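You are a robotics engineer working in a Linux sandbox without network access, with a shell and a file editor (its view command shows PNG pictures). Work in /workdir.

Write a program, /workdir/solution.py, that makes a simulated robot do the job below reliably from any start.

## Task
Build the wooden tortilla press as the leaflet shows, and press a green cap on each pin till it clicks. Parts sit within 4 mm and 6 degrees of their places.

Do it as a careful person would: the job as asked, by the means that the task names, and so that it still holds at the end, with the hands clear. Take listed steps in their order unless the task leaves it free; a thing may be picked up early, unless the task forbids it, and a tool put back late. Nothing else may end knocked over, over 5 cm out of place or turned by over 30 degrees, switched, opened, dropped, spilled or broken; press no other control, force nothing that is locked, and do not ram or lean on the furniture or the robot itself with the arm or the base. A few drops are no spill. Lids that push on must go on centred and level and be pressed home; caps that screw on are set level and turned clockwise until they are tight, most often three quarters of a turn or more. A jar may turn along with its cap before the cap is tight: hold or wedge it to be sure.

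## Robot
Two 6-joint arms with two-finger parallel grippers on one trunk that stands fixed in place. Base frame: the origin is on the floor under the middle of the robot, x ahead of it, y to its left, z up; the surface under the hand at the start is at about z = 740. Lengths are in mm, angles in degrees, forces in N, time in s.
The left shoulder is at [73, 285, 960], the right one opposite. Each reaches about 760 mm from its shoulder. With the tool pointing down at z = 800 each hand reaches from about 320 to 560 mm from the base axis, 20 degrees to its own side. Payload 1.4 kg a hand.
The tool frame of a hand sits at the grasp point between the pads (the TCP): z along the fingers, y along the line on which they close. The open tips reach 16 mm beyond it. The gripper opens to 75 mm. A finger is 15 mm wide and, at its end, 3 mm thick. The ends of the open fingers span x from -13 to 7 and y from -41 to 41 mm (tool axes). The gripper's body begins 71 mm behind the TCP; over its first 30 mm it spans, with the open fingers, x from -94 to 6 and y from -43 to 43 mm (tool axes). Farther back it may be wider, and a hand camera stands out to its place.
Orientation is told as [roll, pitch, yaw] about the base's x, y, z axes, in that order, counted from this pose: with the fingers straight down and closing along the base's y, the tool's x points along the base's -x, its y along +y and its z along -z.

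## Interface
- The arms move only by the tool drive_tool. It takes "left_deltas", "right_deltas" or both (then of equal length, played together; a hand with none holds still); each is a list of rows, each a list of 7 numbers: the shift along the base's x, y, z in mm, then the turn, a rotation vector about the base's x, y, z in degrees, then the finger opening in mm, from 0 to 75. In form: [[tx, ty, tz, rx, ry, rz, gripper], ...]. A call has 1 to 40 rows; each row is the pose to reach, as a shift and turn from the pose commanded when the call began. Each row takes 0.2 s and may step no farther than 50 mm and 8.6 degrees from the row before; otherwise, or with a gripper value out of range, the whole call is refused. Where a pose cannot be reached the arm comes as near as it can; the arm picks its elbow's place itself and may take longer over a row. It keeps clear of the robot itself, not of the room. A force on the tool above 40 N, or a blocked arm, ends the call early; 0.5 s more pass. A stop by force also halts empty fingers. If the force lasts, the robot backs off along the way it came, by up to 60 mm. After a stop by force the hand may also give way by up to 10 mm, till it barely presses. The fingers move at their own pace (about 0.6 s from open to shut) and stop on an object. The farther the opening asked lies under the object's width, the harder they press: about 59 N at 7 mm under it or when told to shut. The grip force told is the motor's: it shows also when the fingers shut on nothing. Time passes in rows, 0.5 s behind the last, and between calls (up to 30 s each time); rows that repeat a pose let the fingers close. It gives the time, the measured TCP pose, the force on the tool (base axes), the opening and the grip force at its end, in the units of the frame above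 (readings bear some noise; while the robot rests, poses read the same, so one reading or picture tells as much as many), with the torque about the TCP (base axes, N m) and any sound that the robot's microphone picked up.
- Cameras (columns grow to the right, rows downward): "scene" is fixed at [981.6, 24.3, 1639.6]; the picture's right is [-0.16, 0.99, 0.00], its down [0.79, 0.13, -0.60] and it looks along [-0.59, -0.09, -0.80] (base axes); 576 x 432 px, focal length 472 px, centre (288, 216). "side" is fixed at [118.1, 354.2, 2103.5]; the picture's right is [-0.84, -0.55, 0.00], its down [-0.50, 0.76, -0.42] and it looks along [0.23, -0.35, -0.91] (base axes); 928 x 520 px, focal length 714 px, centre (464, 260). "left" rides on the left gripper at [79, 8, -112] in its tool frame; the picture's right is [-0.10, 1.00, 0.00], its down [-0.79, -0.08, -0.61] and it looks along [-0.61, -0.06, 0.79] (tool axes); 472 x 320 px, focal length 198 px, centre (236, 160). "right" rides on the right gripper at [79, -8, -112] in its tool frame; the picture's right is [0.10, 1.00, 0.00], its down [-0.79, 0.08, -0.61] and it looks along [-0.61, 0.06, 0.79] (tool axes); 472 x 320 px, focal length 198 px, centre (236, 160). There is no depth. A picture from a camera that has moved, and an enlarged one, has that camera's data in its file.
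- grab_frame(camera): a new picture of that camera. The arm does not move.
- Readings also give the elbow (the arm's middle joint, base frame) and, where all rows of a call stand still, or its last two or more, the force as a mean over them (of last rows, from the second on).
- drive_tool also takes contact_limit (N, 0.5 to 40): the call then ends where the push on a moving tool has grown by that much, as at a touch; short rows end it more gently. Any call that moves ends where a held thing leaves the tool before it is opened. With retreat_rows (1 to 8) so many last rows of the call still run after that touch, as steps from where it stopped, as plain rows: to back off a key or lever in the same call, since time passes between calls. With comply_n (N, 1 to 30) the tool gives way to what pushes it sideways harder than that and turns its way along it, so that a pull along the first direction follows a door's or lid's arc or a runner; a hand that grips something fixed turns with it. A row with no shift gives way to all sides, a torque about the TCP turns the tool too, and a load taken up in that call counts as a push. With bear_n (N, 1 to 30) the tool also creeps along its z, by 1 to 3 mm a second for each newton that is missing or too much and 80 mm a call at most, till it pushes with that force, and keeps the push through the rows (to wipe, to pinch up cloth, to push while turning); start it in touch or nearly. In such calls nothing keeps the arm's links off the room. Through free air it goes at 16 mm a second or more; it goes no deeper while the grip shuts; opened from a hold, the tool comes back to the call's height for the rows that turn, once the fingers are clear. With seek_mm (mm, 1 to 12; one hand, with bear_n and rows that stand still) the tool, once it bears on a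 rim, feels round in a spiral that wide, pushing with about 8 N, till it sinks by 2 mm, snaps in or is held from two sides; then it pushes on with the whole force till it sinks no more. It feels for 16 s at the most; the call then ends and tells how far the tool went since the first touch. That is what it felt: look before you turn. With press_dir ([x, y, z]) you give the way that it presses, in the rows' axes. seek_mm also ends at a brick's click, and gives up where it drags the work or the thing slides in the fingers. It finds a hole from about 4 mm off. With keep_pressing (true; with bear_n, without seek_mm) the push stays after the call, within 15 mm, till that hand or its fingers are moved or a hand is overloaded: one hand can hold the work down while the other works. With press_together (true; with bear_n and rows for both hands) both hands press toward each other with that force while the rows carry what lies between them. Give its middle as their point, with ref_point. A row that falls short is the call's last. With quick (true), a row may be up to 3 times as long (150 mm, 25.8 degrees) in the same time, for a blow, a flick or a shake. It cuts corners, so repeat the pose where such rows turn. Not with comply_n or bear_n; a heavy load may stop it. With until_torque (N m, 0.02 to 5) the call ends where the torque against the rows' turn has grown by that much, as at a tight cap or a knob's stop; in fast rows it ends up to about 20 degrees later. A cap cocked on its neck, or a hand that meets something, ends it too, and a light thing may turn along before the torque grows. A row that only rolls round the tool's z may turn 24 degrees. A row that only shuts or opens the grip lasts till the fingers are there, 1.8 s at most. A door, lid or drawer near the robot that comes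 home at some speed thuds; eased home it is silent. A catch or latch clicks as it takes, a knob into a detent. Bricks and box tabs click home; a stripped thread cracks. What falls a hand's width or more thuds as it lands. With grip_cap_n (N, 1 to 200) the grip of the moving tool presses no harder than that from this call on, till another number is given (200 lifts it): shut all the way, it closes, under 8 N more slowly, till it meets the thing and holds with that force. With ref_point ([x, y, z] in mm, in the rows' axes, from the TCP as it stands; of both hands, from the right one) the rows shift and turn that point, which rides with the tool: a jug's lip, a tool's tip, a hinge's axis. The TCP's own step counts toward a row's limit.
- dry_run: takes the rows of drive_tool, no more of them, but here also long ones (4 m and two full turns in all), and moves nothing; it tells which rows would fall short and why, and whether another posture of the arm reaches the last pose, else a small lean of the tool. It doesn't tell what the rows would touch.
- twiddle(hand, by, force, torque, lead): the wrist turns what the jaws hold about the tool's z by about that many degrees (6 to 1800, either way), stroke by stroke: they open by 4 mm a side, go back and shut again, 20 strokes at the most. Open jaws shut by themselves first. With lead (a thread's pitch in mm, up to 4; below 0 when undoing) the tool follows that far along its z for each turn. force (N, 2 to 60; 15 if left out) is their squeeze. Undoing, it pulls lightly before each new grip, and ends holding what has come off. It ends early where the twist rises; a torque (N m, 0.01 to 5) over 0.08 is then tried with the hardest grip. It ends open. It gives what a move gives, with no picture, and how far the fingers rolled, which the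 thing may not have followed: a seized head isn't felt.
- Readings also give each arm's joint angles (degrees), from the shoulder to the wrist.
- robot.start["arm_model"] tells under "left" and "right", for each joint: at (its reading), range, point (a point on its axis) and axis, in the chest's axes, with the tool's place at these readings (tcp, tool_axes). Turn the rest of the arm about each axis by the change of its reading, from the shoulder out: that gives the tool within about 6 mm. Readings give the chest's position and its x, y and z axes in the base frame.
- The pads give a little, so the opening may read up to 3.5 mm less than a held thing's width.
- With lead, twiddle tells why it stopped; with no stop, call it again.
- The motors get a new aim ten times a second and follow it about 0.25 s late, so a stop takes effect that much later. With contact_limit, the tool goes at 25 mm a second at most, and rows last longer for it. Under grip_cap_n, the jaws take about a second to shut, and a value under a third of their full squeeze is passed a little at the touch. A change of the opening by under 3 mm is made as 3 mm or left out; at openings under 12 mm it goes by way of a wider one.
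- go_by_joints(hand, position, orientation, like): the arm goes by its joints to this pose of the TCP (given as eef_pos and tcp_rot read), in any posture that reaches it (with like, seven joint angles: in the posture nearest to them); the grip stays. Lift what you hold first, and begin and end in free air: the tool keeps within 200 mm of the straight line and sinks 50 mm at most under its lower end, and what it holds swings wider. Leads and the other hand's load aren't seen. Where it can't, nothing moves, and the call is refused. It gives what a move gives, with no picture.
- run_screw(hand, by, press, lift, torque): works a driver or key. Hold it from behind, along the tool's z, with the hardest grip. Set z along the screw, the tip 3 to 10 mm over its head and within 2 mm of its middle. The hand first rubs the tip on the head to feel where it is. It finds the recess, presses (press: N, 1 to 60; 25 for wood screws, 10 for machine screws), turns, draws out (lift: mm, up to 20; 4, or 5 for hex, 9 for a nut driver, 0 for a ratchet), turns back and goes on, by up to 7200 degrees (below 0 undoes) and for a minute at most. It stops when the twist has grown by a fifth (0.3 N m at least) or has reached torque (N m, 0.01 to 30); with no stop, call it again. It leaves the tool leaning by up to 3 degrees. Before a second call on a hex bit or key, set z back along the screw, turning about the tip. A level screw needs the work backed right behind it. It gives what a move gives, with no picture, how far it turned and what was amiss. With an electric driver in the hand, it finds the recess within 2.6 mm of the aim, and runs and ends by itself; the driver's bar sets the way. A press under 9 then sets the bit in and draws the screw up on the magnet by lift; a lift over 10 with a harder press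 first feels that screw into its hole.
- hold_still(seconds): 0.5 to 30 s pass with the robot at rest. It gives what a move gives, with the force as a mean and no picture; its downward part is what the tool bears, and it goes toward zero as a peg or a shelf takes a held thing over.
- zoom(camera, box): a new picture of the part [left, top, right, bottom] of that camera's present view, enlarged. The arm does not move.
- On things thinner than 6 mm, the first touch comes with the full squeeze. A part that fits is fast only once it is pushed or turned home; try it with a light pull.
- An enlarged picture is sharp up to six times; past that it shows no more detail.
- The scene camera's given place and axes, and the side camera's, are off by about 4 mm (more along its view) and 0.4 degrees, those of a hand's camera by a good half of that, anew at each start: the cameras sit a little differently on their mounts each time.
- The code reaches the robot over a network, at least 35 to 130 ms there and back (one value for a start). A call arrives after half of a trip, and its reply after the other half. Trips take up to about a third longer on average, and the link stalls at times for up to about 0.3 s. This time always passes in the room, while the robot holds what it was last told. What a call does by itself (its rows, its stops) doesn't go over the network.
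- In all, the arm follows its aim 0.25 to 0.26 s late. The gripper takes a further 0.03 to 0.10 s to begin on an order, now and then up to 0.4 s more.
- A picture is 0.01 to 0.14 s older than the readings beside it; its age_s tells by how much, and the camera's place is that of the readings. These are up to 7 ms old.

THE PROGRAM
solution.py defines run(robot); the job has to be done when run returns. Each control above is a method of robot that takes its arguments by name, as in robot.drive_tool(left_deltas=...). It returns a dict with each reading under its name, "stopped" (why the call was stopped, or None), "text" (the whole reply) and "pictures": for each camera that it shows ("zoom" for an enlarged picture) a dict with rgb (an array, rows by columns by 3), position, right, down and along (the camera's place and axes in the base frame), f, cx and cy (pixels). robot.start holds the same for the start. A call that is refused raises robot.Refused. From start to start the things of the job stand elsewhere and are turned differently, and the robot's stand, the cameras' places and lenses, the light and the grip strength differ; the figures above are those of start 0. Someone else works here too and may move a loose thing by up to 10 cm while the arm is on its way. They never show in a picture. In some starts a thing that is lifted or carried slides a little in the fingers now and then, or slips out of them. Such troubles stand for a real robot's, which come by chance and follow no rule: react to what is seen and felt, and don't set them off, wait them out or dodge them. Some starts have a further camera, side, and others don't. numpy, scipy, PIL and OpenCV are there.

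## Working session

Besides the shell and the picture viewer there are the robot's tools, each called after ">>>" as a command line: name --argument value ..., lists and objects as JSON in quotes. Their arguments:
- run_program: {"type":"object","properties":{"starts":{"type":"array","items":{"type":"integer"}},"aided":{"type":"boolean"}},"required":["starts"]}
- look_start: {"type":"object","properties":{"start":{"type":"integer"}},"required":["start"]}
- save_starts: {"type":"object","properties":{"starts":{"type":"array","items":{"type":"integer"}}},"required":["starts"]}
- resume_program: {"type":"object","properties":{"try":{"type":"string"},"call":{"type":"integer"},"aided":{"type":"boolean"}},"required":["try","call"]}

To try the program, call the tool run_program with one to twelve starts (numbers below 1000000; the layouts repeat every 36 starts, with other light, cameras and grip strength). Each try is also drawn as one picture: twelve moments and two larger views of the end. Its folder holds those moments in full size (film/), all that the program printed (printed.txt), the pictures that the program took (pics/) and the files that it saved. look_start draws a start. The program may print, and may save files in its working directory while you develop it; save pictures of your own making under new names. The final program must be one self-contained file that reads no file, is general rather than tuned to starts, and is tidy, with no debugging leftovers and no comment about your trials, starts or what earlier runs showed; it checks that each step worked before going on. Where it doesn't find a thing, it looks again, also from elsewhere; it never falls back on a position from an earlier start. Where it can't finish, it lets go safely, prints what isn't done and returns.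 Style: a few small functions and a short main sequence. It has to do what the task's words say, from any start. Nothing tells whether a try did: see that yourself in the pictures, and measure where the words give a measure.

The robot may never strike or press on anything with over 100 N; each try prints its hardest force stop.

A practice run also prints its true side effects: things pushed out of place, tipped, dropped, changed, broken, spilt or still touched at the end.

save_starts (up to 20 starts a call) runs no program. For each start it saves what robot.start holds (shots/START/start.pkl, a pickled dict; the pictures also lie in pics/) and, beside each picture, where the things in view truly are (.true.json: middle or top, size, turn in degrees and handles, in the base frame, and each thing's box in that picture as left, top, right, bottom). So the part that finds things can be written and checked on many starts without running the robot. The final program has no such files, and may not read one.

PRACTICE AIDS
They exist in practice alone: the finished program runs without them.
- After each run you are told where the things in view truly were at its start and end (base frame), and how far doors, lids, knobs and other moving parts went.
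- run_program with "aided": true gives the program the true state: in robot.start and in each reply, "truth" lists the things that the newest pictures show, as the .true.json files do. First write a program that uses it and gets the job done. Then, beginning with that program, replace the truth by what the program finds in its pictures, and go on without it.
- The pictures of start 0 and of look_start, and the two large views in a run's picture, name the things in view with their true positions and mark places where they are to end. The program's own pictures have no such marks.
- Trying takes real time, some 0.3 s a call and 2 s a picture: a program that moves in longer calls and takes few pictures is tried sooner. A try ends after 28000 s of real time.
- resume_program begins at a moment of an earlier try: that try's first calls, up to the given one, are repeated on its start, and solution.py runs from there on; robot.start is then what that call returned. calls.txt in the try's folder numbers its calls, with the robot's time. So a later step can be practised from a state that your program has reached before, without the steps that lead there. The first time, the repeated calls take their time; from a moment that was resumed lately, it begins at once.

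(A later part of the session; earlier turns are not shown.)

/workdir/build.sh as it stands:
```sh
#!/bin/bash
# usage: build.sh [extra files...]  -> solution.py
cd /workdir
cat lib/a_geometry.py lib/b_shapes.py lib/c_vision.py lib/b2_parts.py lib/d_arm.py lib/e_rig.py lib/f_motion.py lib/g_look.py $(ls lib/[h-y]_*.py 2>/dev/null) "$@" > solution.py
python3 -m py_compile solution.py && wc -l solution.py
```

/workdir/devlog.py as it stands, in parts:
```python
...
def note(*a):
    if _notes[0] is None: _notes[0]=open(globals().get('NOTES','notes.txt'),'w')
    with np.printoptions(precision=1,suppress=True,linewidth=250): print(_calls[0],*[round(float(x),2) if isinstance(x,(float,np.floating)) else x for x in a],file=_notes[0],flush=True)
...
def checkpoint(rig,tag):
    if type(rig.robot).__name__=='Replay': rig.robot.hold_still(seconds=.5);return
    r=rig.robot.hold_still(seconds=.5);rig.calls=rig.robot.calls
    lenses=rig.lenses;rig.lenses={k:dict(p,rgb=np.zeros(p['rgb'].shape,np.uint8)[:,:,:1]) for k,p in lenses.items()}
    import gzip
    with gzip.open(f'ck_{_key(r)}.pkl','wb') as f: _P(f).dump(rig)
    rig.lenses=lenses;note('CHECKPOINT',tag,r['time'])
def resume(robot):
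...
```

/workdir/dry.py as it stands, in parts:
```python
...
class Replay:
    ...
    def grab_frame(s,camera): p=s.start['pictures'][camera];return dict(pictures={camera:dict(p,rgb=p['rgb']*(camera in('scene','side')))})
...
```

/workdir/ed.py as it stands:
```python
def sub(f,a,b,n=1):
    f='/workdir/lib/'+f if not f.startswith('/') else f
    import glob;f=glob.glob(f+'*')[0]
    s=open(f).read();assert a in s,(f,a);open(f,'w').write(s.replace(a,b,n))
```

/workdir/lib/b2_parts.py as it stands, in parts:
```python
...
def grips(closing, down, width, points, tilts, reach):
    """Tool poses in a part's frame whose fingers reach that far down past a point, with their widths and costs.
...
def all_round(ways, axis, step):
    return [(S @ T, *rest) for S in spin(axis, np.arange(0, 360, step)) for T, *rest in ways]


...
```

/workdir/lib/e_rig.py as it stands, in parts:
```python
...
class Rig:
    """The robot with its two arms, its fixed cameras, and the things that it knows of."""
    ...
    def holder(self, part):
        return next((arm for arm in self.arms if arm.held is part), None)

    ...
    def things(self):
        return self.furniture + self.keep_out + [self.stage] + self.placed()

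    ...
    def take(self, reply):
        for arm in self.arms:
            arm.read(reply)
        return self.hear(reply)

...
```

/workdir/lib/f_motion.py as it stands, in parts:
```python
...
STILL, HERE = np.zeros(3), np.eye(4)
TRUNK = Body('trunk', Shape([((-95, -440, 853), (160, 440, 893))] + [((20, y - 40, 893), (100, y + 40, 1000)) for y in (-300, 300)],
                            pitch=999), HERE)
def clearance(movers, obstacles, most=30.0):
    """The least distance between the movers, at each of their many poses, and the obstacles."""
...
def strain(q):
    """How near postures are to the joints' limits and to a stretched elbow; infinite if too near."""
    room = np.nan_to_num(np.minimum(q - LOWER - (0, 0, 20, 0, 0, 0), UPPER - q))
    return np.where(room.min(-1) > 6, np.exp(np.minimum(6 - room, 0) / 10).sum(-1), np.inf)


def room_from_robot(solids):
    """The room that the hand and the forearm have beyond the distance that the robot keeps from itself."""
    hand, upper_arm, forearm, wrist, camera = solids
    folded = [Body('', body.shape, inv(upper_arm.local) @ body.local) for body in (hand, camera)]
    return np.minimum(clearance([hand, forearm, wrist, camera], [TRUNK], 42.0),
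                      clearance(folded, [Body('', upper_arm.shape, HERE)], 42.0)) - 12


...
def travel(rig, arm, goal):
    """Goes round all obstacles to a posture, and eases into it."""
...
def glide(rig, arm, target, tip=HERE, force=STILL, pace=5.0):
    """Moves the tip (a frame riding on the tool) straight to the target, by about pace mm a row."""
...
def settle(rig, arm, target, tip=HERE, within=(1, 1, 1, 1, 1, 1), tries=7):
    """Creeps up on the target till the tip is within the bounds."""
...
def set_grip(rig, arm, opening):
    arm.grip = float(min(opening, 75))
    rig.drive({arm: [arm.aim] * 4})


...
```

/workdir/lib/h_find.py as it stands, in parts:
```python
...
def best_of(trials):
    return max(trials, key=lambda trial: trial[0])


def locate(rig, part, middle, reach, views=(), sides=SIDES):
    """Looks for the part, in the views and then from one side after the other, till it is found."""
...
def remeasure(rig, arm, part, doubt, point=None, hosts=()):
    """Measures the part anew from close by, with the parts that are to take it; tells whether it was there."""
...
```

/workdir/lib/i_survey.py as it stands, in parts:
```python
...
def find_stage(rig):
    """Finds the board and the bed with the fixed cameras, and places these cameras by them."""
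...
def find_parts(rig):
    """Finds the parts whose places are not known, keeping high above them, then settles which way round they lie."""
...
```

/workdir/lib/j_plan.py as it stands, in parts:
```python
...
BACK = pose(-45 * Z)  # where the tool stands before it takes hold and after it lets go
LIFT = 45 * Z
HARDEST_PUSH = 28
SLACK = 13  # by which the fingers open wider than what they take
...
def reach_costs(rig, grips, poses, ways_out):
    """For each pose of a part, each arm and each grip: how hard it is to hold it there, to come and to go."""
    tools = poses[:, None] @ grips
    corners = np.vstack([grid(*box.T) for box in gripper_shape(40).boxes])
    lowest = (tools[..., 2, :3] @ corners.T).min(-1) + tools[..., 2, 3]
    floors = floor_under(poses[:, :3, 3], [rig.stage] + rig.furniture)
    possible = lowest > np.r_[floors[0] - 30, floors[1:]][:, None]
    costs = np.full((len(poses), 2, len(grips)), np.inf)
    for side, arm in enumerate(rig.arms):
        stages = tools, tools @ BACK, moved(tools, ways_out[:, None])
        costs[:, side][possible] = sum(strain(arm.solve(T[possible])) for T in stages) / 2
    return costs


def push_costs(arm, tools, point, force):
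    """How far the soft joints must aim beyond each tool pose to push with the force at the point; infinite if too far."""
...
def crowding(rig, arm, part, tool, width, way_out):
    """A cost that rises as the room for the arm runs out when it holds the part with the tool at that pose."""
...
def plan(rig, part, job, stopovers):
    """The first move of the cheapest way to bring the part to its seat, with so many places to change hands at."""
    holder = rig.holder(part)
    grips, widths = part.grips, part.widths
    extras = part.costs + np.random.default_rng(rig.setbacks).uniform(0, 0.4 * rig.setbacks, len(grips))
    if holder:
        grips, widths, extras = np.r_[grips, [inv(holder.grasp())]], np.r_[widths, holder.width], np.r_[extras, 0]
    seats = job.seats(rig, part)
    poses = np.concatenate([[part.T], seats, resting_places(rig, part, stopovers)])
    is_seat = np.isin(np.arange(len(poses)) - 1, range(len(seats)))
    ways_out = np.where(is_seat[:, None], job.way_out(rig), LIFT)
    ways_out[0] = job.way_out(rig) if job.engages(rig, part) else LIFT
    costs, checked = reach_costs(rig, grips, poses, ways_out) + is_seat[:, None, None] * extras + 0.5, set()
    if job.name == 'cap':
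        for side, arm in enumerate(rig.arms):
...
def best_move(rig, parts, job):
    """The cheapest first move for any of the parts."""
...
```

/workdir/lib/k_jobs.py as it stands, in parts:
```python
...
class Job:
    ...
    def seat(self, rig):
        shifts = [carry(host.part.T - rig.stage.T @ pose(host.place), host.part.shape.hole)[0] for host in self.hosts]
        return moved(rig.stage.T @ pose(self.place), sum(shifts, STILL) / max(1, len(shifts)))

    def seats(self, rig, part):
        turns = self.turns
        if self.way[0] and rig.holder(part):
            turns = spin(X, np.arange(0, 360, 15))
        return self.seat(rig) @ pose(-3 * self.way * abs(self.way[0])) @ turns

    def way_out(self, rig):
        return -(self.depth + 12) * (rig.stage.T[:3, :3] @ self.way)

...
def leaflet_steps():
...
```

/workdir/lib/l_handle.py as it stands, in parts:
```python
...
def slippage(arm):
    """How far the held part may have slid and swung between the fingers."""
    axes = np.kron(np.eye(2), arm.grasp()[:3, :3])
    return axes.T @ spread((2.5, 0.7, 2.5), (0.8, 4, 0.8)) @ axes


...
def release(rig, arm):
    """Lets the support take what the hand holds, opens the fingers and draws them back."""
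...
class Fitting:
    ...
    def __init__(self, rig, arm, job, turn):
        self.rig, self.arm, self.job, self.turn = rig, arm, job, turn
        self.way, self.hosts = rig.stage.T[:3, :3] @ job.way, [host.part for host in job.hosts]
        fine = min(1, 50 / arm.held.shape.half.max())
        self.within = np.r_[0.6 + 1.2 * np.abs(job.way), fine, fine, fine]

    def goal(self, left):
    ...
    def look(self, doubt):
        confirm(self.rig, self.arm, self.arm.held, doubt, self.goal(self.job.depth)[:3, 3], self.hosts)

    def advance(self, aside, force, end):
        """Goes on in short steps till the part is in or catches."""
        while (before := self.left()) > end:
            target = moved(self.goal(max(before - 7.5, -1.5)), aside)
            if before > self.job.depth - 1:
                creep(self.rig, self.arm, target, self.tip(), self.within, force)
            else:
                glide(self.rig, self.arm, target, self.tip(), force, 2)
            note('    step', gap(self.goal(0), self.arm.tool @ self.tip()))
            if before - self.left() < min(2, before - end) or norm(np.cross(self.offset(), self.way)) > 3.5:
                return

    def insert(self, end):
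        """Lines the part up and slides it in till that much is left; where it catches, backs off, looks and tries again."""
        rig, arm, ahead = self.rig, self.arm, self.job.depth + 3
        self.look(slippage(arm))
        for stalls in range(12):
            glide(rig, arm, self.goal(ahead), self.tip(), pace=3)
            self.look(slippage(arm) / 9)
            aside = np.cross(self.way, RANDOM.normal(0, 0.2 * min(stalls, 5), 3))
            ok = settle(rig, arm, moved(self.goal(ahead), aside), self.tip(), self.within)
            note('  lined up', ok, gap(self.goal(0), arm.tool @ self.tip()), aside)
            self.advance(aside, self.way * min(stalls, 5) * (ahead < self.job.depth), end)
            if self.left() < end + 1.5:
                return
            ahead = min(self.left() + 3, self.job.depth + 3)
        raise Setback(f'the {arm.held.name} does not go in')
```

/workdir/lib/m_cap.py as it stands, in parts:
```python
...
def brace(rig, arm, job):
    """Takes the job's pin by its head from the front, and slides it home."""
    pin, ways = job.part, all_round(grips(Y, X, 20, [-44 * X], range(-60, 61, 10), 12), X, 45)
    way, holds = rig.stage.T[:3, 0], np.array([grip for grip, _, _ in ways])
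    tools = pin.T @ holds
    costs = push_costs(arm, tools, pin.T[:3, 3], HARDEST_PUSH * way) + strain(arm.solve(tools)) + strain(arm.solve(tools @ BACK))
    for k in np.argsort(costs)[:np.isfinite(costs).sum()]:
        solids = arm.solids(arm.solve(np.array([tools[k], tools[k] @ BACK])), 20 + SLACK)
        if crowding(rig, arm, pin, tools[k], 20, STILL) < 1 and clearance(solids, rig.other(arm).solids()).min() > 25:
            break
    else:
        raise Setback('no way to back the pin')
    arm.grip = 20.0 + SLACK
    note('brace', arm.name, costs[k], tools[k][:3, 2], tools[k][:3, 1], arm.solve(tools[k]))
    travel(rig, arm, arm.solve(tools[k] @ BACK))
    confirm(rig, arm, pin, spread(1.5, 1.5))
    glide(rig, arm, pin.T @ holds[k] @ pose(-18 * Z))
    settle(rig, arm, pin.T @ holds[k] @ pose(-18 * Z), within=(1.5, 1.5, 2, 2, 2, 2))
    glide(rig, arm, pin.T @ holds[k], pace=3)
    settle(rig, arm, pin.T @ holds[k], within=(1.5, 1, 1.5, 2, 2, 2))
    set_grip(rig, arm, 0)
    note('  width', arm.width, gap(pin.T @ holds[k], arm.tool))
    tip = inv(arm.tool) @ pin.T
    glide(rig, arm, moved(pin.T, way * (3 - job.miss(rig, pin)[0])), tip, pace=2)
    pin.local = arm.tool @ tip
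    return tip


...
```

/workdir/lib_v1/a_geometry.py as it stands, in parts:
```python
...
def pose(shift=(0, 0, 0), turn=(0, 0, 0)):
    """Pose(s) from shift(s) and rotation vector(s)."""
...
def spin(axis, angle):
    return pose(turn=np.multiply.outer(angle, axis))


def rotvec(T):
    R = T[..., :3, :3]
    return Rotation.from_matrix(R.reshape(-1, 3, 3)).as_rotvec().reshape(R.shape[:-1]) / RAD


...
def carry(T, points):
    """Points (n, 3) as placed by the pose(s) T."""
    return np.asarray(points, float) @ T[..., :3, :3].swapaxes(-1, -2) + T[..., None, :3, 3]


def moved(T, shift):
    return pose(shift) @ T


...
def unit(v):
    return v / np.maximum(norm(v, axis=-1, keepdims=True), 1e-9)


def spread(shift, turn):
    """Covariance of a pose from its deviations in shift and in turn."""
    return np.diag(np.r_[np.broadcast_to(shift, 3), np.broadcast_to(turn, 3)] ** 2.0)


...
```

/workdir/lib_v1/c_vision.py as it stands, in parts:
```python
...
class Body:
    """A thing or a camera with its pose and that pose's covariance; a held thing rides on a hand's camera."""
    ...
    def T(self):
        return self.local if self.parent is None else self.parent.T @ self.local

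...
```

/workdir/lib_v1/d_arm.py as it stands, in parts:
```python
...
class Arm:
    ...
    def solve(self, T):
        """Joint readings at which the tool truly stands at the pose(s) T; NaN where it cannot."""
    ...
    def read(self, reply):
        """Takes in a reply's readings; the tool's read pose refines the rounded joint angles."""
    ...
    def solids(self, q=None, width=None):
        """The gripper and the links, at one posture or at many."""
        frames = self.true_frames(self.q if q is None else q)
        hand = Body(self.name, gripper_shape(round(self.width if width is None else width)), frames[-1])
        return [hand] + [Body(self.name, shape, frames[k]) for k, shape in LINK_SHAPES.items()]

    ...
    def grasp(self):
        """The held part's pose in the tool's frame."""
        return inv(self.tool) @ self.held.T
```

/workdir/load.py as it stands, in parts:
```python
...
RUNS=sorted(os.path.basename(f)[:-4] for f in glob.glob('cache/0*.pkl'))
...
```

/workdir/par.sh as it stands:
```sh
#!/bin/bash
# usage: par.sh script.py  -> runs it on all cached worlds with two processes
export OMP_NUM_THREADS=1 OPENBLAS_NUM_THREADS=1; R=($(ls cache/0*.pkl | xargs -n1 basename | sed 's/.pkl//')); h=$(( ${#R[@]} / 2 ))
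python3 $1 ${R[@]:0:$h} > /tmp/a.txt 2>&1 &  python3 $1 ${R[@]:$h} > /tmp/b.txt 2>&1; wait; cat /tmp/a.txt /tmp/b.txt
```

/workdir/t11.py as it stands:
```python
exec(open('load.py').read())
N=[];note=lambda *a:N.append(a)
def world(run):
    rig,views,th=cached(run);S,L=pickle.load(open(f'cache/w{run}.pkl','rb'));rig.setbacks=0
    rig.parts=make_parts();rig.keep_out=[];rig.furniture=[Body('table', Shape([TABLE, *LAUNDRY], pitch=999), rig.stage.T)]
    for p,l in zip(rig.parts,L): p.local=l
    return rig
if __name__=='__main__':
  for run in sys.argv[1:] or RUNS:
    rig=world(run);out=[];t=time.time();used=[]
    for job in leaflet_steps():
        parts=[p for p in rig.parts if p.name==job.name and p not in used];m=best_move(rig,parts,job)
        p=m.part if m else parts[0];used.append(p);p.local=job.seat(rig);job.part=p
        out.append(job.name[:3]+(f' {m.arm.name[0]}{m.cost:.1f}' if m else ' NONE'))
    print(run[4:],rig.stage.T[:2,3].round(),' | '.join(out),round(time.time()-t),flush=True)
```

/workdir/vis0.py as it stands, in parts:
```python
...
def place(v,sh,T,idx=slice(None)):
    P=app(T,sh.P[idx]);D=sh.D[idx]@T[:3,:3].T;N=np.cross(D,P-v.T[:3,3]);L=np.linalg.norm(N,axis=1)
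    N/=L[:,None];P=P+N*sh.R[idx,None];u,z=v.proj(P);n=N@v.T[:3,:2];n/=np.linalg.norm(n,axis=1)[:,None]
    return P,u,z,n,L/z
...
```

```bash
cd /workdir && python3 - <<'E'
from ed import sub
sub('j_p',"grips, widths, extras = np.r_[grips, [inv(holder.grasp())]],","grips, widths, extras = np.r_[grips, [inv(holder.grasp()) @ pose(-2.5 * Z)]],")
sub('j_p',"""        for side, arm in enumerate(rig.arms):
            costs[is_seat, side] += push_costs(arm, seats[:, None] @ grips, seats[0, :3, 3], HARDEST_PUSH * job.way)
""","""        side = int(job.place[1] < 0)
        costs[is_seat, side] += push_costs(rig.arms[side], seats[:, None] @ grips, seats[0, :3, 3], HARDEST_PUSH * job.way)
        costs[is_seat, 1 - side] = np.inf
""")
sub('m_c',"""    pin, ways = job.part, all_round(grips(Y, X, 20, [-44 * X], range(-60, 61, 10), 12), X, 45)
    way, holds = rig.stage.T[:3, 0], np.array([grip for grip, _, _ in ways])
""","""    ways = grips(Y, X, 20, [-44 * X], range(-50, 51, 10), 12) + grips(Y, -Z, 20, [-41 * X], range(-40, 41, 10), 5)
    pin, way, holds = job.part, rig.stage.T[:3, 0], np.array([grip for grip, _, _ in all_round(ways, X, 10)])
""")
sub('m_c',"STILL) < 1 and","STILL) < 0.7 + 0.3 * rig.setbacks and")
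sub('l_h',"""            note('    step',""","""            if self.long and before > self.job.depth - 6:
                self.look(slippage(self.arm) / 4)
            note('    step',""")
sub('l_h',"""        fine = min(1, 50 / arm.held.shape.half.max())
        self.within = np.r_[0.6 + 1.2 * np.abs(job.way), fine, fine, fine]
""","""        self.long = arm.held.shape.half.max() > 80
        self.within = np.r_[0.6 + 0.9 * np.abs(job.way), [0.45 if self.long else 1] * 3]
""")
sub('l_h',"self.job.depth + 3\n","self.job.depth + 2.5\n")
sub('l_h',"self.job.depth + 3)\n","self.job.depth + 2.5)\n")
E
./par.sh t11.py
```

```text
start38 [492. -48.] tal r3.2 | sho r3.5 | tal r3.3 | sho r3.3 | lid l6.6 | pin r4.5 | lev r3.8 | pin r4.5 | cap r10.8 | cap r6.3 5
start40 [496. 153.] tal r3.6 | sho l3.7 | tal r3.8 | sho l3.7 | lid l3.9 | pin l4.2 | lev l4.0 | pin l4.1 | cap l6.3 | cap r6.8 2
start42 [438. -44.] tal r3.2 | sho r3.4 | tal r4.1 | sho r3.7 | lid l3.3 | pin NONE | lev l7.5 | pin NONE | cap r10.9 | cap r6.4 7
start43 [543.  57.] tal r3.3 | sho l5.7 | tal r3.3 | sho NONE | lid l7.6 | pin r4.3 | lev r4.2 | pin r4.3 | cap l7.5 | cap r6.4 2
start45 [442. 206.] tal r3.5 | sho l3.2 | tal r9.6 | sho l3.3 | lid l3.3 | pin l9.7 | lev l3.9 | pin NONE | cap l11.1 | cap r6.8 8
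start47 [546. -92.] tal r3.3 | sho l3.5 | tal r4.9 | sho NONE | lid l3.8 | pin r4.1 | lev r8.0 | pin r4.1 | cap r11.0 | cap r11.0 3
start75 [535. -93.] tal r3.3 | sho r3.5 | tal NONE | sho r3.4 | lid l3.8 | pin r4.2 | lev r4.2 | pin r4.3 | cap r10.8 | cap r6.0 2
start77 [541.   2.] tal r3.7 | sho r4.0 | tal r10.8 | sho r4.2 | lid NONE | pin r4.3 | lev r4.1 | pin r4.3 | cap r10.3 | cap r6.2 2
start36 [545. -98.] tal r3.3 | sho r3.5 | tal r3.3 | sho l3.5 | lid l3.8 | pin r4.1 | lev r4.2 | pin r4.3 | cap r11.0 | cap r6.2 4
start49 [491. 159.] tal l3.3 | sho l3.2 | tal l3.4 | sho l3.4 | lid l4.3 | pin l4.3 | lev l4.1 | pin l4.1 | cap l6.4 | cap r6.7 2
start50 [493. -42.] tal r3.5 | sho r3.5 | tal r3.5 | sho r9.3 | lid l3.5 | pin r4.4 | lev r3.8 | pin r4.5 | cap r10.7 | cap r5.9 2
start51 [486. -37.] tal r4.0 | sho r3.6 | tal r12.4 | sho r3.4 | lid l6.9 | pin r4.2 | lev NONE | pin r4.2 | cap r10.8 | cap r5.6 3
start52 [494.  58.] tal r3.3 | sho r4.1 | tal r3.5 | sho r3.9 | lid l4.7 | pin r4.3 | lev l5.0 | pin r4.4 | cap l7.3 | cap r6.3 2
start53 [544.   7.] tal r3.3 | sho r6.4 | tal r3.4 | sho r11.8 | lid l6.4 | pin r4.3 | lev l6.5 | pin r4.3 | cap r10.4 | cap r6.2 4
```

```bash
cd /workdir && cat > t21.py <<'E'
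exec(open('t11.py').read().split("if __name__")[0])
import collections
def why(rig,part,poses,way):
    C=reach_costs(rig,part.grips,poses,np.tile(way,(len(poses),1)));res=collections.Counter();good=set();near=[]
    for at,side,g in np.argwhere(np.isfinite(C))[:1500]:
        arm=rig.arms[side];tool=poses[at]@part.grips[g];w=part.widths[g]
        shut = arm.solids(arm.solve(moved(tool, np.outer((0, 0.2, 0.5, 1), way))), w);wide = arm.solids(arm.solve(np.array([tool, tool @ pose(-20 * Z), tool @ BACK])), w + SLACK)
        R=[(min(clearance(s,[t]).min() for s in(shut,wide)),t.name) for t in rig.things() if t is not part]+[(min(room_from_robot(s).min() for s in(shut,wide)),'robot')]
        r,n=min(R);res[arm.name[0]+':'+(n if r<=-.3 else 'OK')]+=1;near.append((round(r,1),n,arm.name[0],int(g)))
        if r>-.3: good.add((int(side),int(g)))
    print('   ',dict(res),sorted(near)[::-1][:4]);return good
run,idx=sys.argv[1],int(sys.argv[2]);run=[r for r in RUNS if r.endswith('t'+run)][0]
rig=world(run);used=[]
for k,job in enumerate(leaflet_steps()):
    parts=[p for p in rig.parts if p.name==job.name and p not in used]
    if k==idx:
        for p in parts:
            L=inv(rig.stage.T)@p.T;print(p.name,L[:3,3],p.T[:3,3],'axes',L[:3,0],L[:3,1],L[:3,2]);a=why(rig,p,p.T[None],LIFT);b=why(rig,p,job.seats(rig,p)[:4],job.way_out(rig));print(len(a),len(b),a&b)
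        break
    m=best_move(rig,parts,job);p=m.part if m else parts[0];used.append(p);p.local=job.seat(rig);job.part=p
E
(python3 t21.py 42 5;python3 t21.py 45 7; python3 t21.py 77 4) > /tmp/a.txt 2>&1 & (python3 t21.py 51 6; python3 t21.py 75 2; python3 t21.py 47 3; python3 t21.py 43 3) > /tmp/b.txt 2>&1; wait; cat /tmp/a.txt /tmp/b.txt | sed 's/np.float64//g' | cut -c1-260
```

```text
pin [ -57.01 -210.07   10.49] [ 380.31 -253.52  762.49] axes [1.   0.01 0.01] [-0.01  1.   -0.02] [-0.01  0.02  1.  ]
    {'l:stage': 2, 'l:lever': 3, 'l:robot': 3, 'r:OK': 4, 'r:robot': 7, 'r:stage': 6, 'r:lever': 2} [((2.2), 'stage', 'r', 0), ((2.1), 'stage', 'r', 3), ((2.1), 'stage', 'r', 2), ((2.0), 'stage', 'r', 1)]
    {'l:short post': 22, 'l:robot': 40, 'r:short post': 4, 'r:robot': 32, 'r:lid': 16} [((-2.1), 'short post', 'r', 100), ((-2.1), 'short post', 'r', 2), ((-2.1), 'short post', 'l', 100), ((-2.1), 'short post', 'l', 100)]
4 0 set()
pin [ -56.93 -280.18    9.87] [ 380.27 -323.62  761.87] axes [ 1.   -0.   -0.01] [ 0.    1.   -0.01] [0.01 0.01 1.  ]
    {'l:stage': 4, 'l:robot': 3, 'r:OK': 4, 'r:robot': 8, 'r:stage': 7, 'r:tall post': 1} [((2.6), 'stage', 'r', 3), ((2.6), 'stage', 'r', 2), ((2.5), 'stage', 'r', 1), ((2.5), 'stage', 'r', 0)]
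    {'l:short post': 22, 'l:robot': 40, 'r:short post': 4, 'r:robot': 32, 'r:lid': 16} [((-2.1), 'short post', 'r', 100), ((-2.1), 'short post', 'r', 2), ((-2.1), 'short post', 'l', 100), ((-2.1), 'short post', 'l', 100)]
4 0 set()
pin [ -56.93 -209.97   10.19] [386.06  -4.01 762.19] axes [ 1.  0. -0.] [ 0.   -1.    0.02] [-0.   -0.02 -1.  ]
    {'l:lever': 2, 'l:tall post': 1, 'l:stage': 2, 'l:robot': 7, 'l:OK': 4, 'r:robot': 7, 'r:OK': 4, 'r:stage': 4} [((2.5), 'stage', 'r', 59), ((2.5), 'stage', 'r', 58), ((2.5), 'stage', 'r', 57), ((2.5), 'stage', 'r', 56)]
    {'l:tall post': 18, 'l:robot': 30, 'l:lever': 16, 'r:tall post': 20, 'r:robot': 32} [((-0.6), 'tall post', 'l', 101), ((-0.6), 'tall post', 'l', 101), ((-0.6), 'tall post', 'l', 101), ((-0.6), 'tall post', 'l', 87)]
8 0 set()
lid [ 55.43 300.03  -1.17] [596.75 302.18 750.83] axes [-1. -0. -0.] [ 0. -1.  0.] [-0.  0.  1.]
    {} []
    {'l:OK': 2, 'l:short post': 3, 'r:tall post': 3, 'r:OK': 4} [((19.7), 'short post', 'l', 26), ((14.9), 'tall post', 'r', 42), ((10.8), 'tall post', 'r', 43), ((9.6), 'short post', 'l', 8)]
0 6 set()
lever [-190.53  165.11   11.86] [295.19 127.61 763.86] axes [ 0.98  0.19 -0.01] [ 0.19 -0.98  0.  ] [-0.01 -0.   -1.  ]
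    {'l:OK': 27, 'r:OK': 16} [((3.7), 'stage', 'r', 79), ((3.7), 'stage', 'r', 78), ((3.7), 'stage', 'r', 77), ((3.7), 'stage', 'r', 76)]
    {'l:OK': 16, 'r:tall post': 8, 'r:OK': 26} [((4.0), 'lid', 'r', 105), ((4.0), 'lid', 'r', 98), ((4.0), 'lid', 'r', 97), ((4.0), 'lid', 'r', 96)]
43 42 set()
tall post [  34.32 -451.55   15.26] [ 568.25 -544.78  767.26] axes [0.29 0.35 0.89] [-0.75  0.66 -0.02] [-0.59 -0.66  0.45]
    {'r:table': 8} [((-20.2), 'table', 'r', 10), ((-20.3), 'table', 'r', 190), ((-20.9), 'table', 'r', 11), ((-21.3), 'table', 'r', 9)]
    {'l:short post': 2, 'l:table': 12, 'l:stage': 9, 'r:OK': 56, 'r:short post': 2, 'r:stage': 4} [((24.4), 'tall post', 'r', 49), ((24.4), 'tall post', 'r', 36), ((19.6), 'tall post', 'r', 48), ((19.6), 'tall post', 'r', 35)]
0 52 set()
short post [ 153.75 -417.31   -5.01] [ 700.27 -509.32  746.99] axes [ 0.02 -0.   -1.  ] [0.78 0.63 0.01] [ 0.63 -0.78  0.02]
    {} []
    {'l:OK': 22, 'l:lid': 8, 'l:lever': 2, 'l:table': 10, 'l:stage': 2, 'r:OK': 16, 'r:stage': 10, 'r:lever': 2, 'r:table': 11} [((24.8), 'stage', 'r', 50), ((24.8), 'stage', 'r', 37), ((24.6), 'stage', 'l', 50), ((24.6), 'stage', 'l', 37)]
0 38 set()
short post [ 118.05 -276.24   -5.78] [ 660.4  -219.29  746.22] axes [-0.01  0.03  1.  ] [-1.   -0.04 -0.01] [ 0.04 -1.    0.03]
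    {} []
    {'l:OK': 40, 'l:lid': 9, 'l:lever': 6, 'l:stage': 3, 'r:stage': 10, 'r:OK': 2, 'r:lever': 6, 'r:table': 16} [((24.7), 'stage', 'l', 50), ((24.7), 'stage', 'l', 37), ((24.3), 'short post', 'l', 49), ((24.3), 'short post', 'l', 36)]
0 38 set()
```

```bash
cd /workdir && python3 - <<'E'
from ed import sub
sub('f_m','''    """The room that the hand and the forearm have beyond the distance that the robot keeps from itself."""''','''    """The room between the hand and the rest of the robot, of which the last centimetres count less."""''')
sub('f_m','''    return np.minimum(clearance([hand, forearm, wrist, camera], [TRUNK], 42.0),
                      clearance(folded, [Body('', upper_arm.shape, HERE)], 42.0)) - 12
''','''    room = np.minimum(clearance([hand, forearm, wrist, camera], [TRUNK], 42.0),
                      clearance(folded, [Body('', upper_arm.shape, HERE)], 42.0))
    return np.maximum(room - 12, room / 4)
''')
E
cat > xg.py <<'E'
def tr(rig,arm,part,tag):
    r=rig.robot.grab_frame(camera='scene');r2=rig.robot.grab_frame(camera=arm.name);c=part.T[:3,3]
    T=[t for t in r.get('truth',[])+r2.get('truth',[]) if part.name in t['name']];t=min(T,key=lambda t:norm(np.array(t['centre'])-c),default=None)
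    note(tag,t and (t['centre'],t.get('turn',t.get('yaw_deg',{k:v for k,v in t.items() if 'turn' in k}))),'w',arm.width,'tool',arm.tool[:3,3],r2.get(arm.name+'_force'))
def lean_tool(arm,p,lean):
    out=unit((p-arm.stand[:3,3])*(1,1,0));y=np.cross(Z,out);A=np.array([-out,y,-Z]).T
    return pose(p,rotvec(A))@spin(Y,-lean)
def drag(rig,arm,part,spot,shift,F):
    p=carry(part.T,[spot])[0];p[2]=carry(part.T,part.shape.skin)[:,2].max();tip=pose((7,0,16));G=lean_tool(arm,p,38);arm.grip=0.
    travel(rig,arm,arm.solve(moved(G,30*Z)@inv(tip)));remeasure(rig,arm,part,spread(2,2));tr(rig,arm,part,'above')
    p=carry(part.T,[spot])[0];p[2]=carry(part.T,part.shape.skin)[:,2].max();G=lean_tool(arm,p,38)
    glide(rig,arm,moved(G,4*Z),tip);settle(rig,arm,moved(G,3*Z),tip,(1.5,)*6);glide(rig,arm,G,tip,-F*Z,1);tr(rig,arm,part,'pressed');note((arm.tool@tip-G)[:3,3])
    for k in (1,2):
        glide(rig,arm,moved(G,shift*k/2),tip,-F*Z+unit(shift)*F*.4,3);tr(rig,arm,part,'dragged');note((arm.tool@tip-G)[:3,3])
    glide(rig,arm,moved(arm.tool,40*Z));tr(rig,arm,part,'after');c=part.T[:3,3];part.local=None;locate(rig,part,c,(50,50))
def skewpick(rig,arm,part,angles,axis):
    best=[]
    for a in angles:
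        for g,w in zip(part.grips,part.widths):
            T=part.T@g;c=(T@pose((0,0,8)))[:3,3];ax=Z if axis=='yaw' else unit(np.cross(T[:3,1],Z));S=pose(c+(axis!='yaw')*3*Z)@spin(ax,a)@pose(-c);T=S@T
            s=strain(arm.solve(T))+strain(arm.solve(T@BACK))+strain(arm.solve(moved(T,LIFT)))
            if np.isfinite(s) and abs(T[2,1])<.5: best.append((s+crowding(rig,arm,part,T,w+(25 if axis=='yaw' else 5),LIFT),T,w,S))
    s,T,w,S=best_of([(-b[0],*b[1:]) for b in best]);note('skew',axis,rotvec(S),s,T[:3,2],w,len(best));g=inv(part.T)@T
    arm.grip=float(w+SLACK+(25 if axis=='yaw' else 5));travel(rig,arm,arm.solve(T@BACK));remeasure(rig,arm,part,spread(2,2));glide(rig,arm,part.T@g);settle(rig,arm,part.T@g,within=(1.5,)*6);tr(rig,arm,part,'open');T=arm.tool
    set_grip(rig,arm,0);tr(rig,arm,part,'shut');set_grip(rig,arm,0);tr(rig,arm,part,'shut');glide(rig,arm,moved(arm.tool,LIFT));tr(rig,arm,part,'lifted')
    rig.take(rig.robot.hold_still(seconds=8));tr(rig,arm,part,'8 s');glide(rig,arm,T);release(rig,arm);tr(rig,arm,part,'after');c=part.T[:3,3];part.local=None;locate(rig,part,c,(50,50))
def run(robot):
    rig=resume(robot)
    if rig is None:
        rig=Rig(robot);rig.jobs=leaflet_steps();find_stage(rig);find_parts(rig);checkpoint(rig,'found')
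    part=max([p for p in rig.parts if 'post' in p.name],key=lambda p:p.T[0,3]-100*abs(p.T[2,2]));by=rig.stage.T[1,3]
    if by>30:
        drag(rig,rig.right,part,(0,0,-28),np.array([30.,-10,0]),4);drag(rig,rig.right,part,part.shape.hole[0],np.array([25.,25,0]),4)
    elif by<-50: skewpick(rig,rig.right,part,(-35,35),'yaw');skewpick(rig,rig.right,part,(-20,20),'yaw')
    else: skewpick(rig,rig.left,rig.parts[1],(-12,12),'roll');skewpick(rig,rig.left,rig.parts[1],(-25,25),'yaw')
E
./build.sh xg.py devlog.py
```

```text
1695 solution.py
```

>>> run_program --starts '[43,47,77]' --aided true

```text
start 43: the program ran to its end; ended at 208 s after 125 calls; force stops 0; side effects: none; picture: runs/024_start43/film.png
truly, at the start (base frame, mm): short post middle [659.0, -221.0, 747.0], turned 3.0 degrees; short post middle [323.0, -267.0, 789.0], turned -121.0 degrees; tall post middle [629.0, -285.0, 802.0], turned -88.0 degrees; tall post middle [468.0, -283.0, 802.0], turned 46.0 degrees; press lid middle [529.0, 288.0, 775.0], turned -179.0 degrees; press lever middle [378.0, 210.0, 764.0], turned -92.0 degrees; hinge pin middle [485.0, -155.0, 762.0], turned -90.0 degrees; hinge pin middle [485.0, -225.0, 762.0], turned -90.0 degrees; pin cap middle [386.0, -155.0, 762.0], turned -90.0 degrees; pin cap middle [386.0, -225.0, 762.0], turned -90.0 degrees; folded teal t-shirt middle [463.0, -518.0, 771.0], turned -89.0 degrees; tortilla press work board middle [477.0, 55.0, 753.0], turned -90.0 degrees; folded white t-shirt middle [461.0, -515.0, 750.0], turned -91.0 degrees; press bed middle [542.0, 55.0, 766.0], turned -90.0 degrees
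truly, at the end (base frame, mm): short post middle [680.0, -202.0, 747.0], turned -7.0 degrees; short post middle [323.0, -267.0, 789.0], turned -121.0 degrees; tall post middle [695.0, -273.0, 747.0], turned -70.0 degrees; tall post middle [468.0, -283.0, 802.0], turned 46.0 degrees; press lid middle [529.0, 288.0, 775.0], turned -179.0 degrees; press lever middle [378.0, 210.0, 764.0], turned -92.0 degrees; hinge pin middle [485.0, -155.0, 762.0], turned -90.0 degrees; hinge pin middle [485.0, -225.0, 762.0], turned -90.0 degrees; pin cap middle [386.0, -155.0, 762.0], turned -90.0 degrees; pin cap middle [386.0, -225.0, 762.0], turned -90.0 degrees; leaflet middle [819.0, -36.0, 873.0], turned -98.0 degrees; press bed middle [542.0, 55.0, 766.0], turned -90.0 degrees; tortilla press work board middle [477.0, 55.0, 753.0], turned -90.0 degrees; yellow t-shirt middle [710.0, -501.0, 768.0], its own corners (two of the hem, then the upper outer ends) [[647.0, -483.0, 742.0], [675.0, -570.0, 742.0], [706.0, -597.0, 741.0], [666.0, -419.0, 741.0]], the middle of its top edge [809.0, -522.0, 742.0], 20% lying open; folded teal t-shirt middle [463.0, -518.0, 771.0], turned -89.0 degrees; folded white t-shirt middle [461.0, -515.0, 750.0], turned -91.0 degrees

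start 47: the program crashed; ended at 184 s after 95 calls; force stops 0; side effects: none; picture: runs/024_start47/film.png
truly, at the start (base frame, mm): short post middle [339.0, -207.0, 789.0], turned -14.0 degrees; short post middle [695.0, -513.0, 747.0], turned -141.0 degrees; tall post middle [347.0, -300.0, 802.0], turned -132.0 degrees; tall post middle [655.0, -299.0, 790.0], turned -130.0 degrees; press lid middle [570.0, 212.0, 775.0], turned 10.0 degrees; press lever middle [391.0, 92.0, 764.0], turned 93.0 degrees; hinge pin middle [485.0, -305.0, 762.0], turned -90.0 degrees; hinge pin middle [485.0, -375.0, 762.0], turned -90.0 degrees; pin cap middle [386.0, -305.0, 762.0], turned -90.0 degrees; pin cap middle [386.0, -375.0, 762.0], turned -90.0 degrees; tortilla press work board middle [477.0, -95.0, 753.0], turned -90.0 degrees; press bed middle [542.0, -95.0, 766.0], turned -90.0 degrees
truly, at the end (base frame, mm): short post middle [339.0, -207.0, 789.0], turned -14.0 degrees; short post middle [695.0, -513.0, 747.0], turned -141.0 degrees; tall post middle [347.0, -300.0, 802.0], turned -132.0 degrees; tall post middle [655.0, -299.0, 790.0], turned -130.0 degrees; press lid middle [570.0, 212.0, 775.0], turned 10.0 degrees; press lever middle [391.0, 92.0, 764.0], turned 93.0 degrees; hinge pin middle [485.0, -305.0, 762.0], turned -90.0 degrees; hinge pin middle [485.0, -375.0, 762.0], turned -90.0 degrees; pin cap middle [386.0, -305.0, 762.0], turned -90.0 degrees; pin cap middle [386.0, -375.0, 762.0], turned -90.0 degrees; tortilla press work board middle [477.0, -95.0, 753.0], turned -90.0 degrees; press bed middle [542.0, -95.0, 766.0], turned -90.0 degrees; folded white t-shirt middle [461.0, -665.0, 750.0], turned -91.0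 degrees; folded teal t-shirt middle [463.0, -668.0, 771.0], turned -89.0 degrees; leaflet middle [836.0, -192.0, 873.0], turned -82.0 degrees; yellow t-shirt middle [710.0, -651.0, 768.0], its own corners (two of the hem, then the upper outer ends) [[647.0, -633.0, 742.0], [675.0, -720.0, 742.0], [706.0, -747.0, 741.0], [666.0, -569.0, 741.0]], the middle of its top edge [809.0, -672.0, 742.0], 20% lying open
Traceback (most recent call last):
  File "solution.py", line 1695, in run
    def run(robot): _run(robot if type(robot).__name__=='Replay' else _Logged(robot))
                    ~~~~^^^^^^^^^^^^^^^^^^^^^^^^^^^^^^^^^^^^^^^^^^^^^^^^^^^^^^^^^^^^^
  File "solution.py", line 1639, in run
    rig=Rig(robot);rig.jobs=leaflet_steps();find_stage(rig);find_parts(rig);checkpoint(rig,'found')
                                                            ~~~~~~~~~~^^^^^
  File "solution.py", line 1176, in find_parts
    locate(rig, part, part.T[:3, 3], (12, 12), views)
    ~~~~~~^^^^^^^^^^^^^^^^^^^^^^^^^^^^^^^^^^^^^^^^^^^
  File "solution.py", line 1081, in locate
    views += overview(rig, focus, span, max(200, 0.9 * span), side) + fixed_views(rig, focus, span)
             ~~~~~~~~^^^^^^^^^^^^^^^^^^^^^^^^^^^^^^^^^^^^^^^^^^^^^^
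  File "solution.py", line 935, in overview
    travel(rig, arm, posture)
    ~~~~~~^^^^^^^^^^^^^^^^^^^
  File "solution.py", line 799, in travel
    path = np.array([arm.q, *route(rig, arm, goal)])
                             ~~~~~^^^^^^^^^^^^^^^^
  File "solution.py", line 792, in route
    raise Setback(f'no free way for the {arm.name} arm')
<run_path>.Setback: no free way for the right arm

start 77: the program ran to its end; ended at 206 s after 125 calls; force stops 0; side effects: none; picture: runs/024_start77/film.png
truly, at the start (base frame, mm): short post middle [507.0, -373.0, 789.0], turned 159.0 degrees; short post middle [444.0, -377.0, 789.0], turned -133.0 degrees; tall post middle [710.0, -242.0, 747.0], turned -63.0 degrees; tall post middle [343.0, -320.0, 802.0], turned -5.0 degrees; press lid middle [597.0, 281.0, 775.0], turned 90.0 degrees; press lever middle [348.0, -4.0, 764.0], turned -95.0 degrees; hinge pin middle [485.0, -205.0, 762.0], turned -90.0 degrees; hinge pin middle [485.0, -275.0, 762.0], turned -90.0 degrees; pin cap middle [386.0, -205.0, 762.0], turned -90.0 degrees; pin cap middle [386.0, -275.0, 762.0], turned -90.0 degrees; tortilla press work board middle [477.0, 5.0, 753.0], turned -90.0 degrees; folded teal t-shirt middle [463.0, -568.0, 771.0], turned -89.0 degrees; press bed middle [542.0, 5.0, 766.0], turned -90.0 degrees; folded white t-shirt middle [461.0, -565.0, 750.0], turned -91.0 degrees
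truly, at the end (base frame, mm): short post middle [507.0, -373.0, 789.0], turned 159.0 degrees; short post middle [444.0, -377.0, 789.0], turned -133.0 degrees; tall post middle [710.0, -242.0, 747.0], turned -63.0 degrees; tall post middle [343.0, -320.0, 802.0], turned -5.0 degrees; press lid middle [578.0, 280.0, 775.0], turned 115.0 degrees; press lever middle [348.0, -4.0, 764.0], turned -95.0 degrees; hinge pin middle [485.0, -205.0, 762.0], turned -90.0 degrees; hinge pin middle [485.0, -275.0, 762.0], turned -90.0 degrees; pin cap middle [386.0, -205.0, 762.0], turned -90.0 degrees; pin cap middle [386.0, -275.0, 762.0], turned -90.0 degrees; tortilla press work board middle [477.0, 5.0, 753.0], turned -90.0 degrees; press bed middle [542.0, 5.0, 766.0], turned -90.0 degrees; leaflet middle [863.0, 83.0, 873.0], turned -85.0 degrees
```

```bash
cd /workdir && for s in 43 47 77; do echo == $s; sed -n '/CHECKPOINT/,$p' runs/024_start$s/notes.txt | cut -c1-150; done
```

```text
== 43
74 CHECKPOINT found 153.5
78   confirm short post 0.82 338 [ 0.5 -0.2 -0.1 -0.1 -1.3  0.3] [0.1 0.1 0.1 0.2 0.2 0.3]
80 above ([659.0, -221.0, 747.0], {}) w 0.0 tool [ 657.1 -192.6  803.9] None
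88 pressed ([659.0, -221.0, 747.0], {}) w 0.0 tool [ 652.3 -194.1  768.3] None
88 [-3.3 -2.2 -2.8]
91 dragged ([662.0, -222.0, 747.0], {}) w 0.0 tool [ 671.2 -196.4  763.9] None
91 [15.8 -4.4 -7.2]
94 dragged ([661.0, -222.0, 747.0], {}) w 0.0 tool [ 676.2 -201.7  758.2] None
94 [ 20.3  -9.8 -13. ]
97 after ([661.0, -222.0, 747.0], {}) w 0.0 tool [ 675.4 -203.   792.2] None
101 short post [0.  0.9 0.4 0.9 0.5 0.3 0.4 0.6 0.  0.4 0.4 0.4 0.3 0.9 0.5 0.5 0.9] 0.5
105   confirm short post 0.83 317 [0.3 0.6 0.1 0.1 1.4 0.7] [0.1 0.1 0.1 0.2 0.2 0.3]
107 above ([661.0, -222.0, 747.0], {}) w 0.0 tool [ 658.2 -236.2  797.1] None
113 pressed ([659.0, -223.0, 747.0], {}) w 0.0 tool [ 653.1 -241.6  766.9] None
113 [-6.4 -1.  -4.3]
116 dragged ([668.0, -216.0, 747.0], {}) w 0.0 tool [ 665.9 -230.3  765.3] None
116 [ 6.3 10.3 -6. ]
119 dragged ([680.0, -202.0, 747.0], {}) w 0.0 tool [ 680.6 -214.2  768.1] None
119 [21.3 26.4 -3.1]
122 after ([680.0, -202.0, 747.0], {}) w 0.0 tool [ 680.  -213.2  801.8] None
125 short post [0.  0.9 0.4 0.6 0.5 0.4 0.6 0.5 0.6 0.5 0.6 0.5 0.3 0.9 0.4 0.5 0.8] 0.47
== 47
== 77
63 CHECKPOINT found 131.0
63 skew roll [  0.1 -12.    0. ] -1.47 [ 0.2  0.2 -1. ] 28 29
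67   confirm lid 0.88 590 [-0.3 -1.3 -1.1 -0.2 -0.3  0.1] [0.3 0.8 0.7 0.1 0.3 0.1]
72 open ([597.0, 281.0, 775.0], {}) w 46.1 tool [594.2 310.5 794.8] None
75 shut ([596.0, 281.0, 776.0], {}) w 30.1 tool [595.9 310.7 796.3] None
78 shut ([596.0, 281.0, 776.0], {}) w 30.1 tool [595.8 310.7 796.4] None
81 lifted ([579.0, 281.0, 786.0], {}) w 27.8 tool [582.9 310.2 811.4] None
84 8 s ([579.0, 281.0, 786.0], {}) w 27.8 tool [582.1 310.2 808.8] None
90 after ([577.0, 281.0, 775.0], {}) w 40.6 tool [568.6 304.9 849. ] None
95 lid [0.  0.9 0.9 0.  0.7 0.9 0.9 0.7 0.7 0.9 0.  0.  0.  0.9 0.  0.  0. ] 0.0
95 skew yaw [ 0.  0. 25.] -0.36 [ 0.3 -0.7 -0.6] 28 36
100   confirm lid 0.85 1238 [ 0.1  0.3  0.1  0.3 -0.3 -0.1] [0.1 0.1 0.2 0.1 0.1 0. ]
104 open ([577.0, 281.0, 775.0], {}) w 65.9 tool [574.7 290.3 793.1] None
107 shut ([582.0, 278.0, 775.0], {}) w 27.8 tool [575.4 288.  793.8] None
110 shut ([582.0, 278.0, 775.0], {}) w 27.8 tool [575.4 288.  793.8] None
113 lifted ([568.0, 279.0, 795.0], {}) w 27.8 tool [564.3 289.6 813.4] None
116 8 s ([569.0, 280.0, 797.0], {}) w 27.8 tool [565.  289.7 815.4] None
122 after ([578.0, 280.0, 775.0], {}) w 40.6 tool [559.  320.4 820.9] None
125 lid [0.  0.8 0.8 0.  0.7 0.  0.  0.7 0.5 0.6 0.  0.  0.8 0.8 0.  0.  0.7] 0.72
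```

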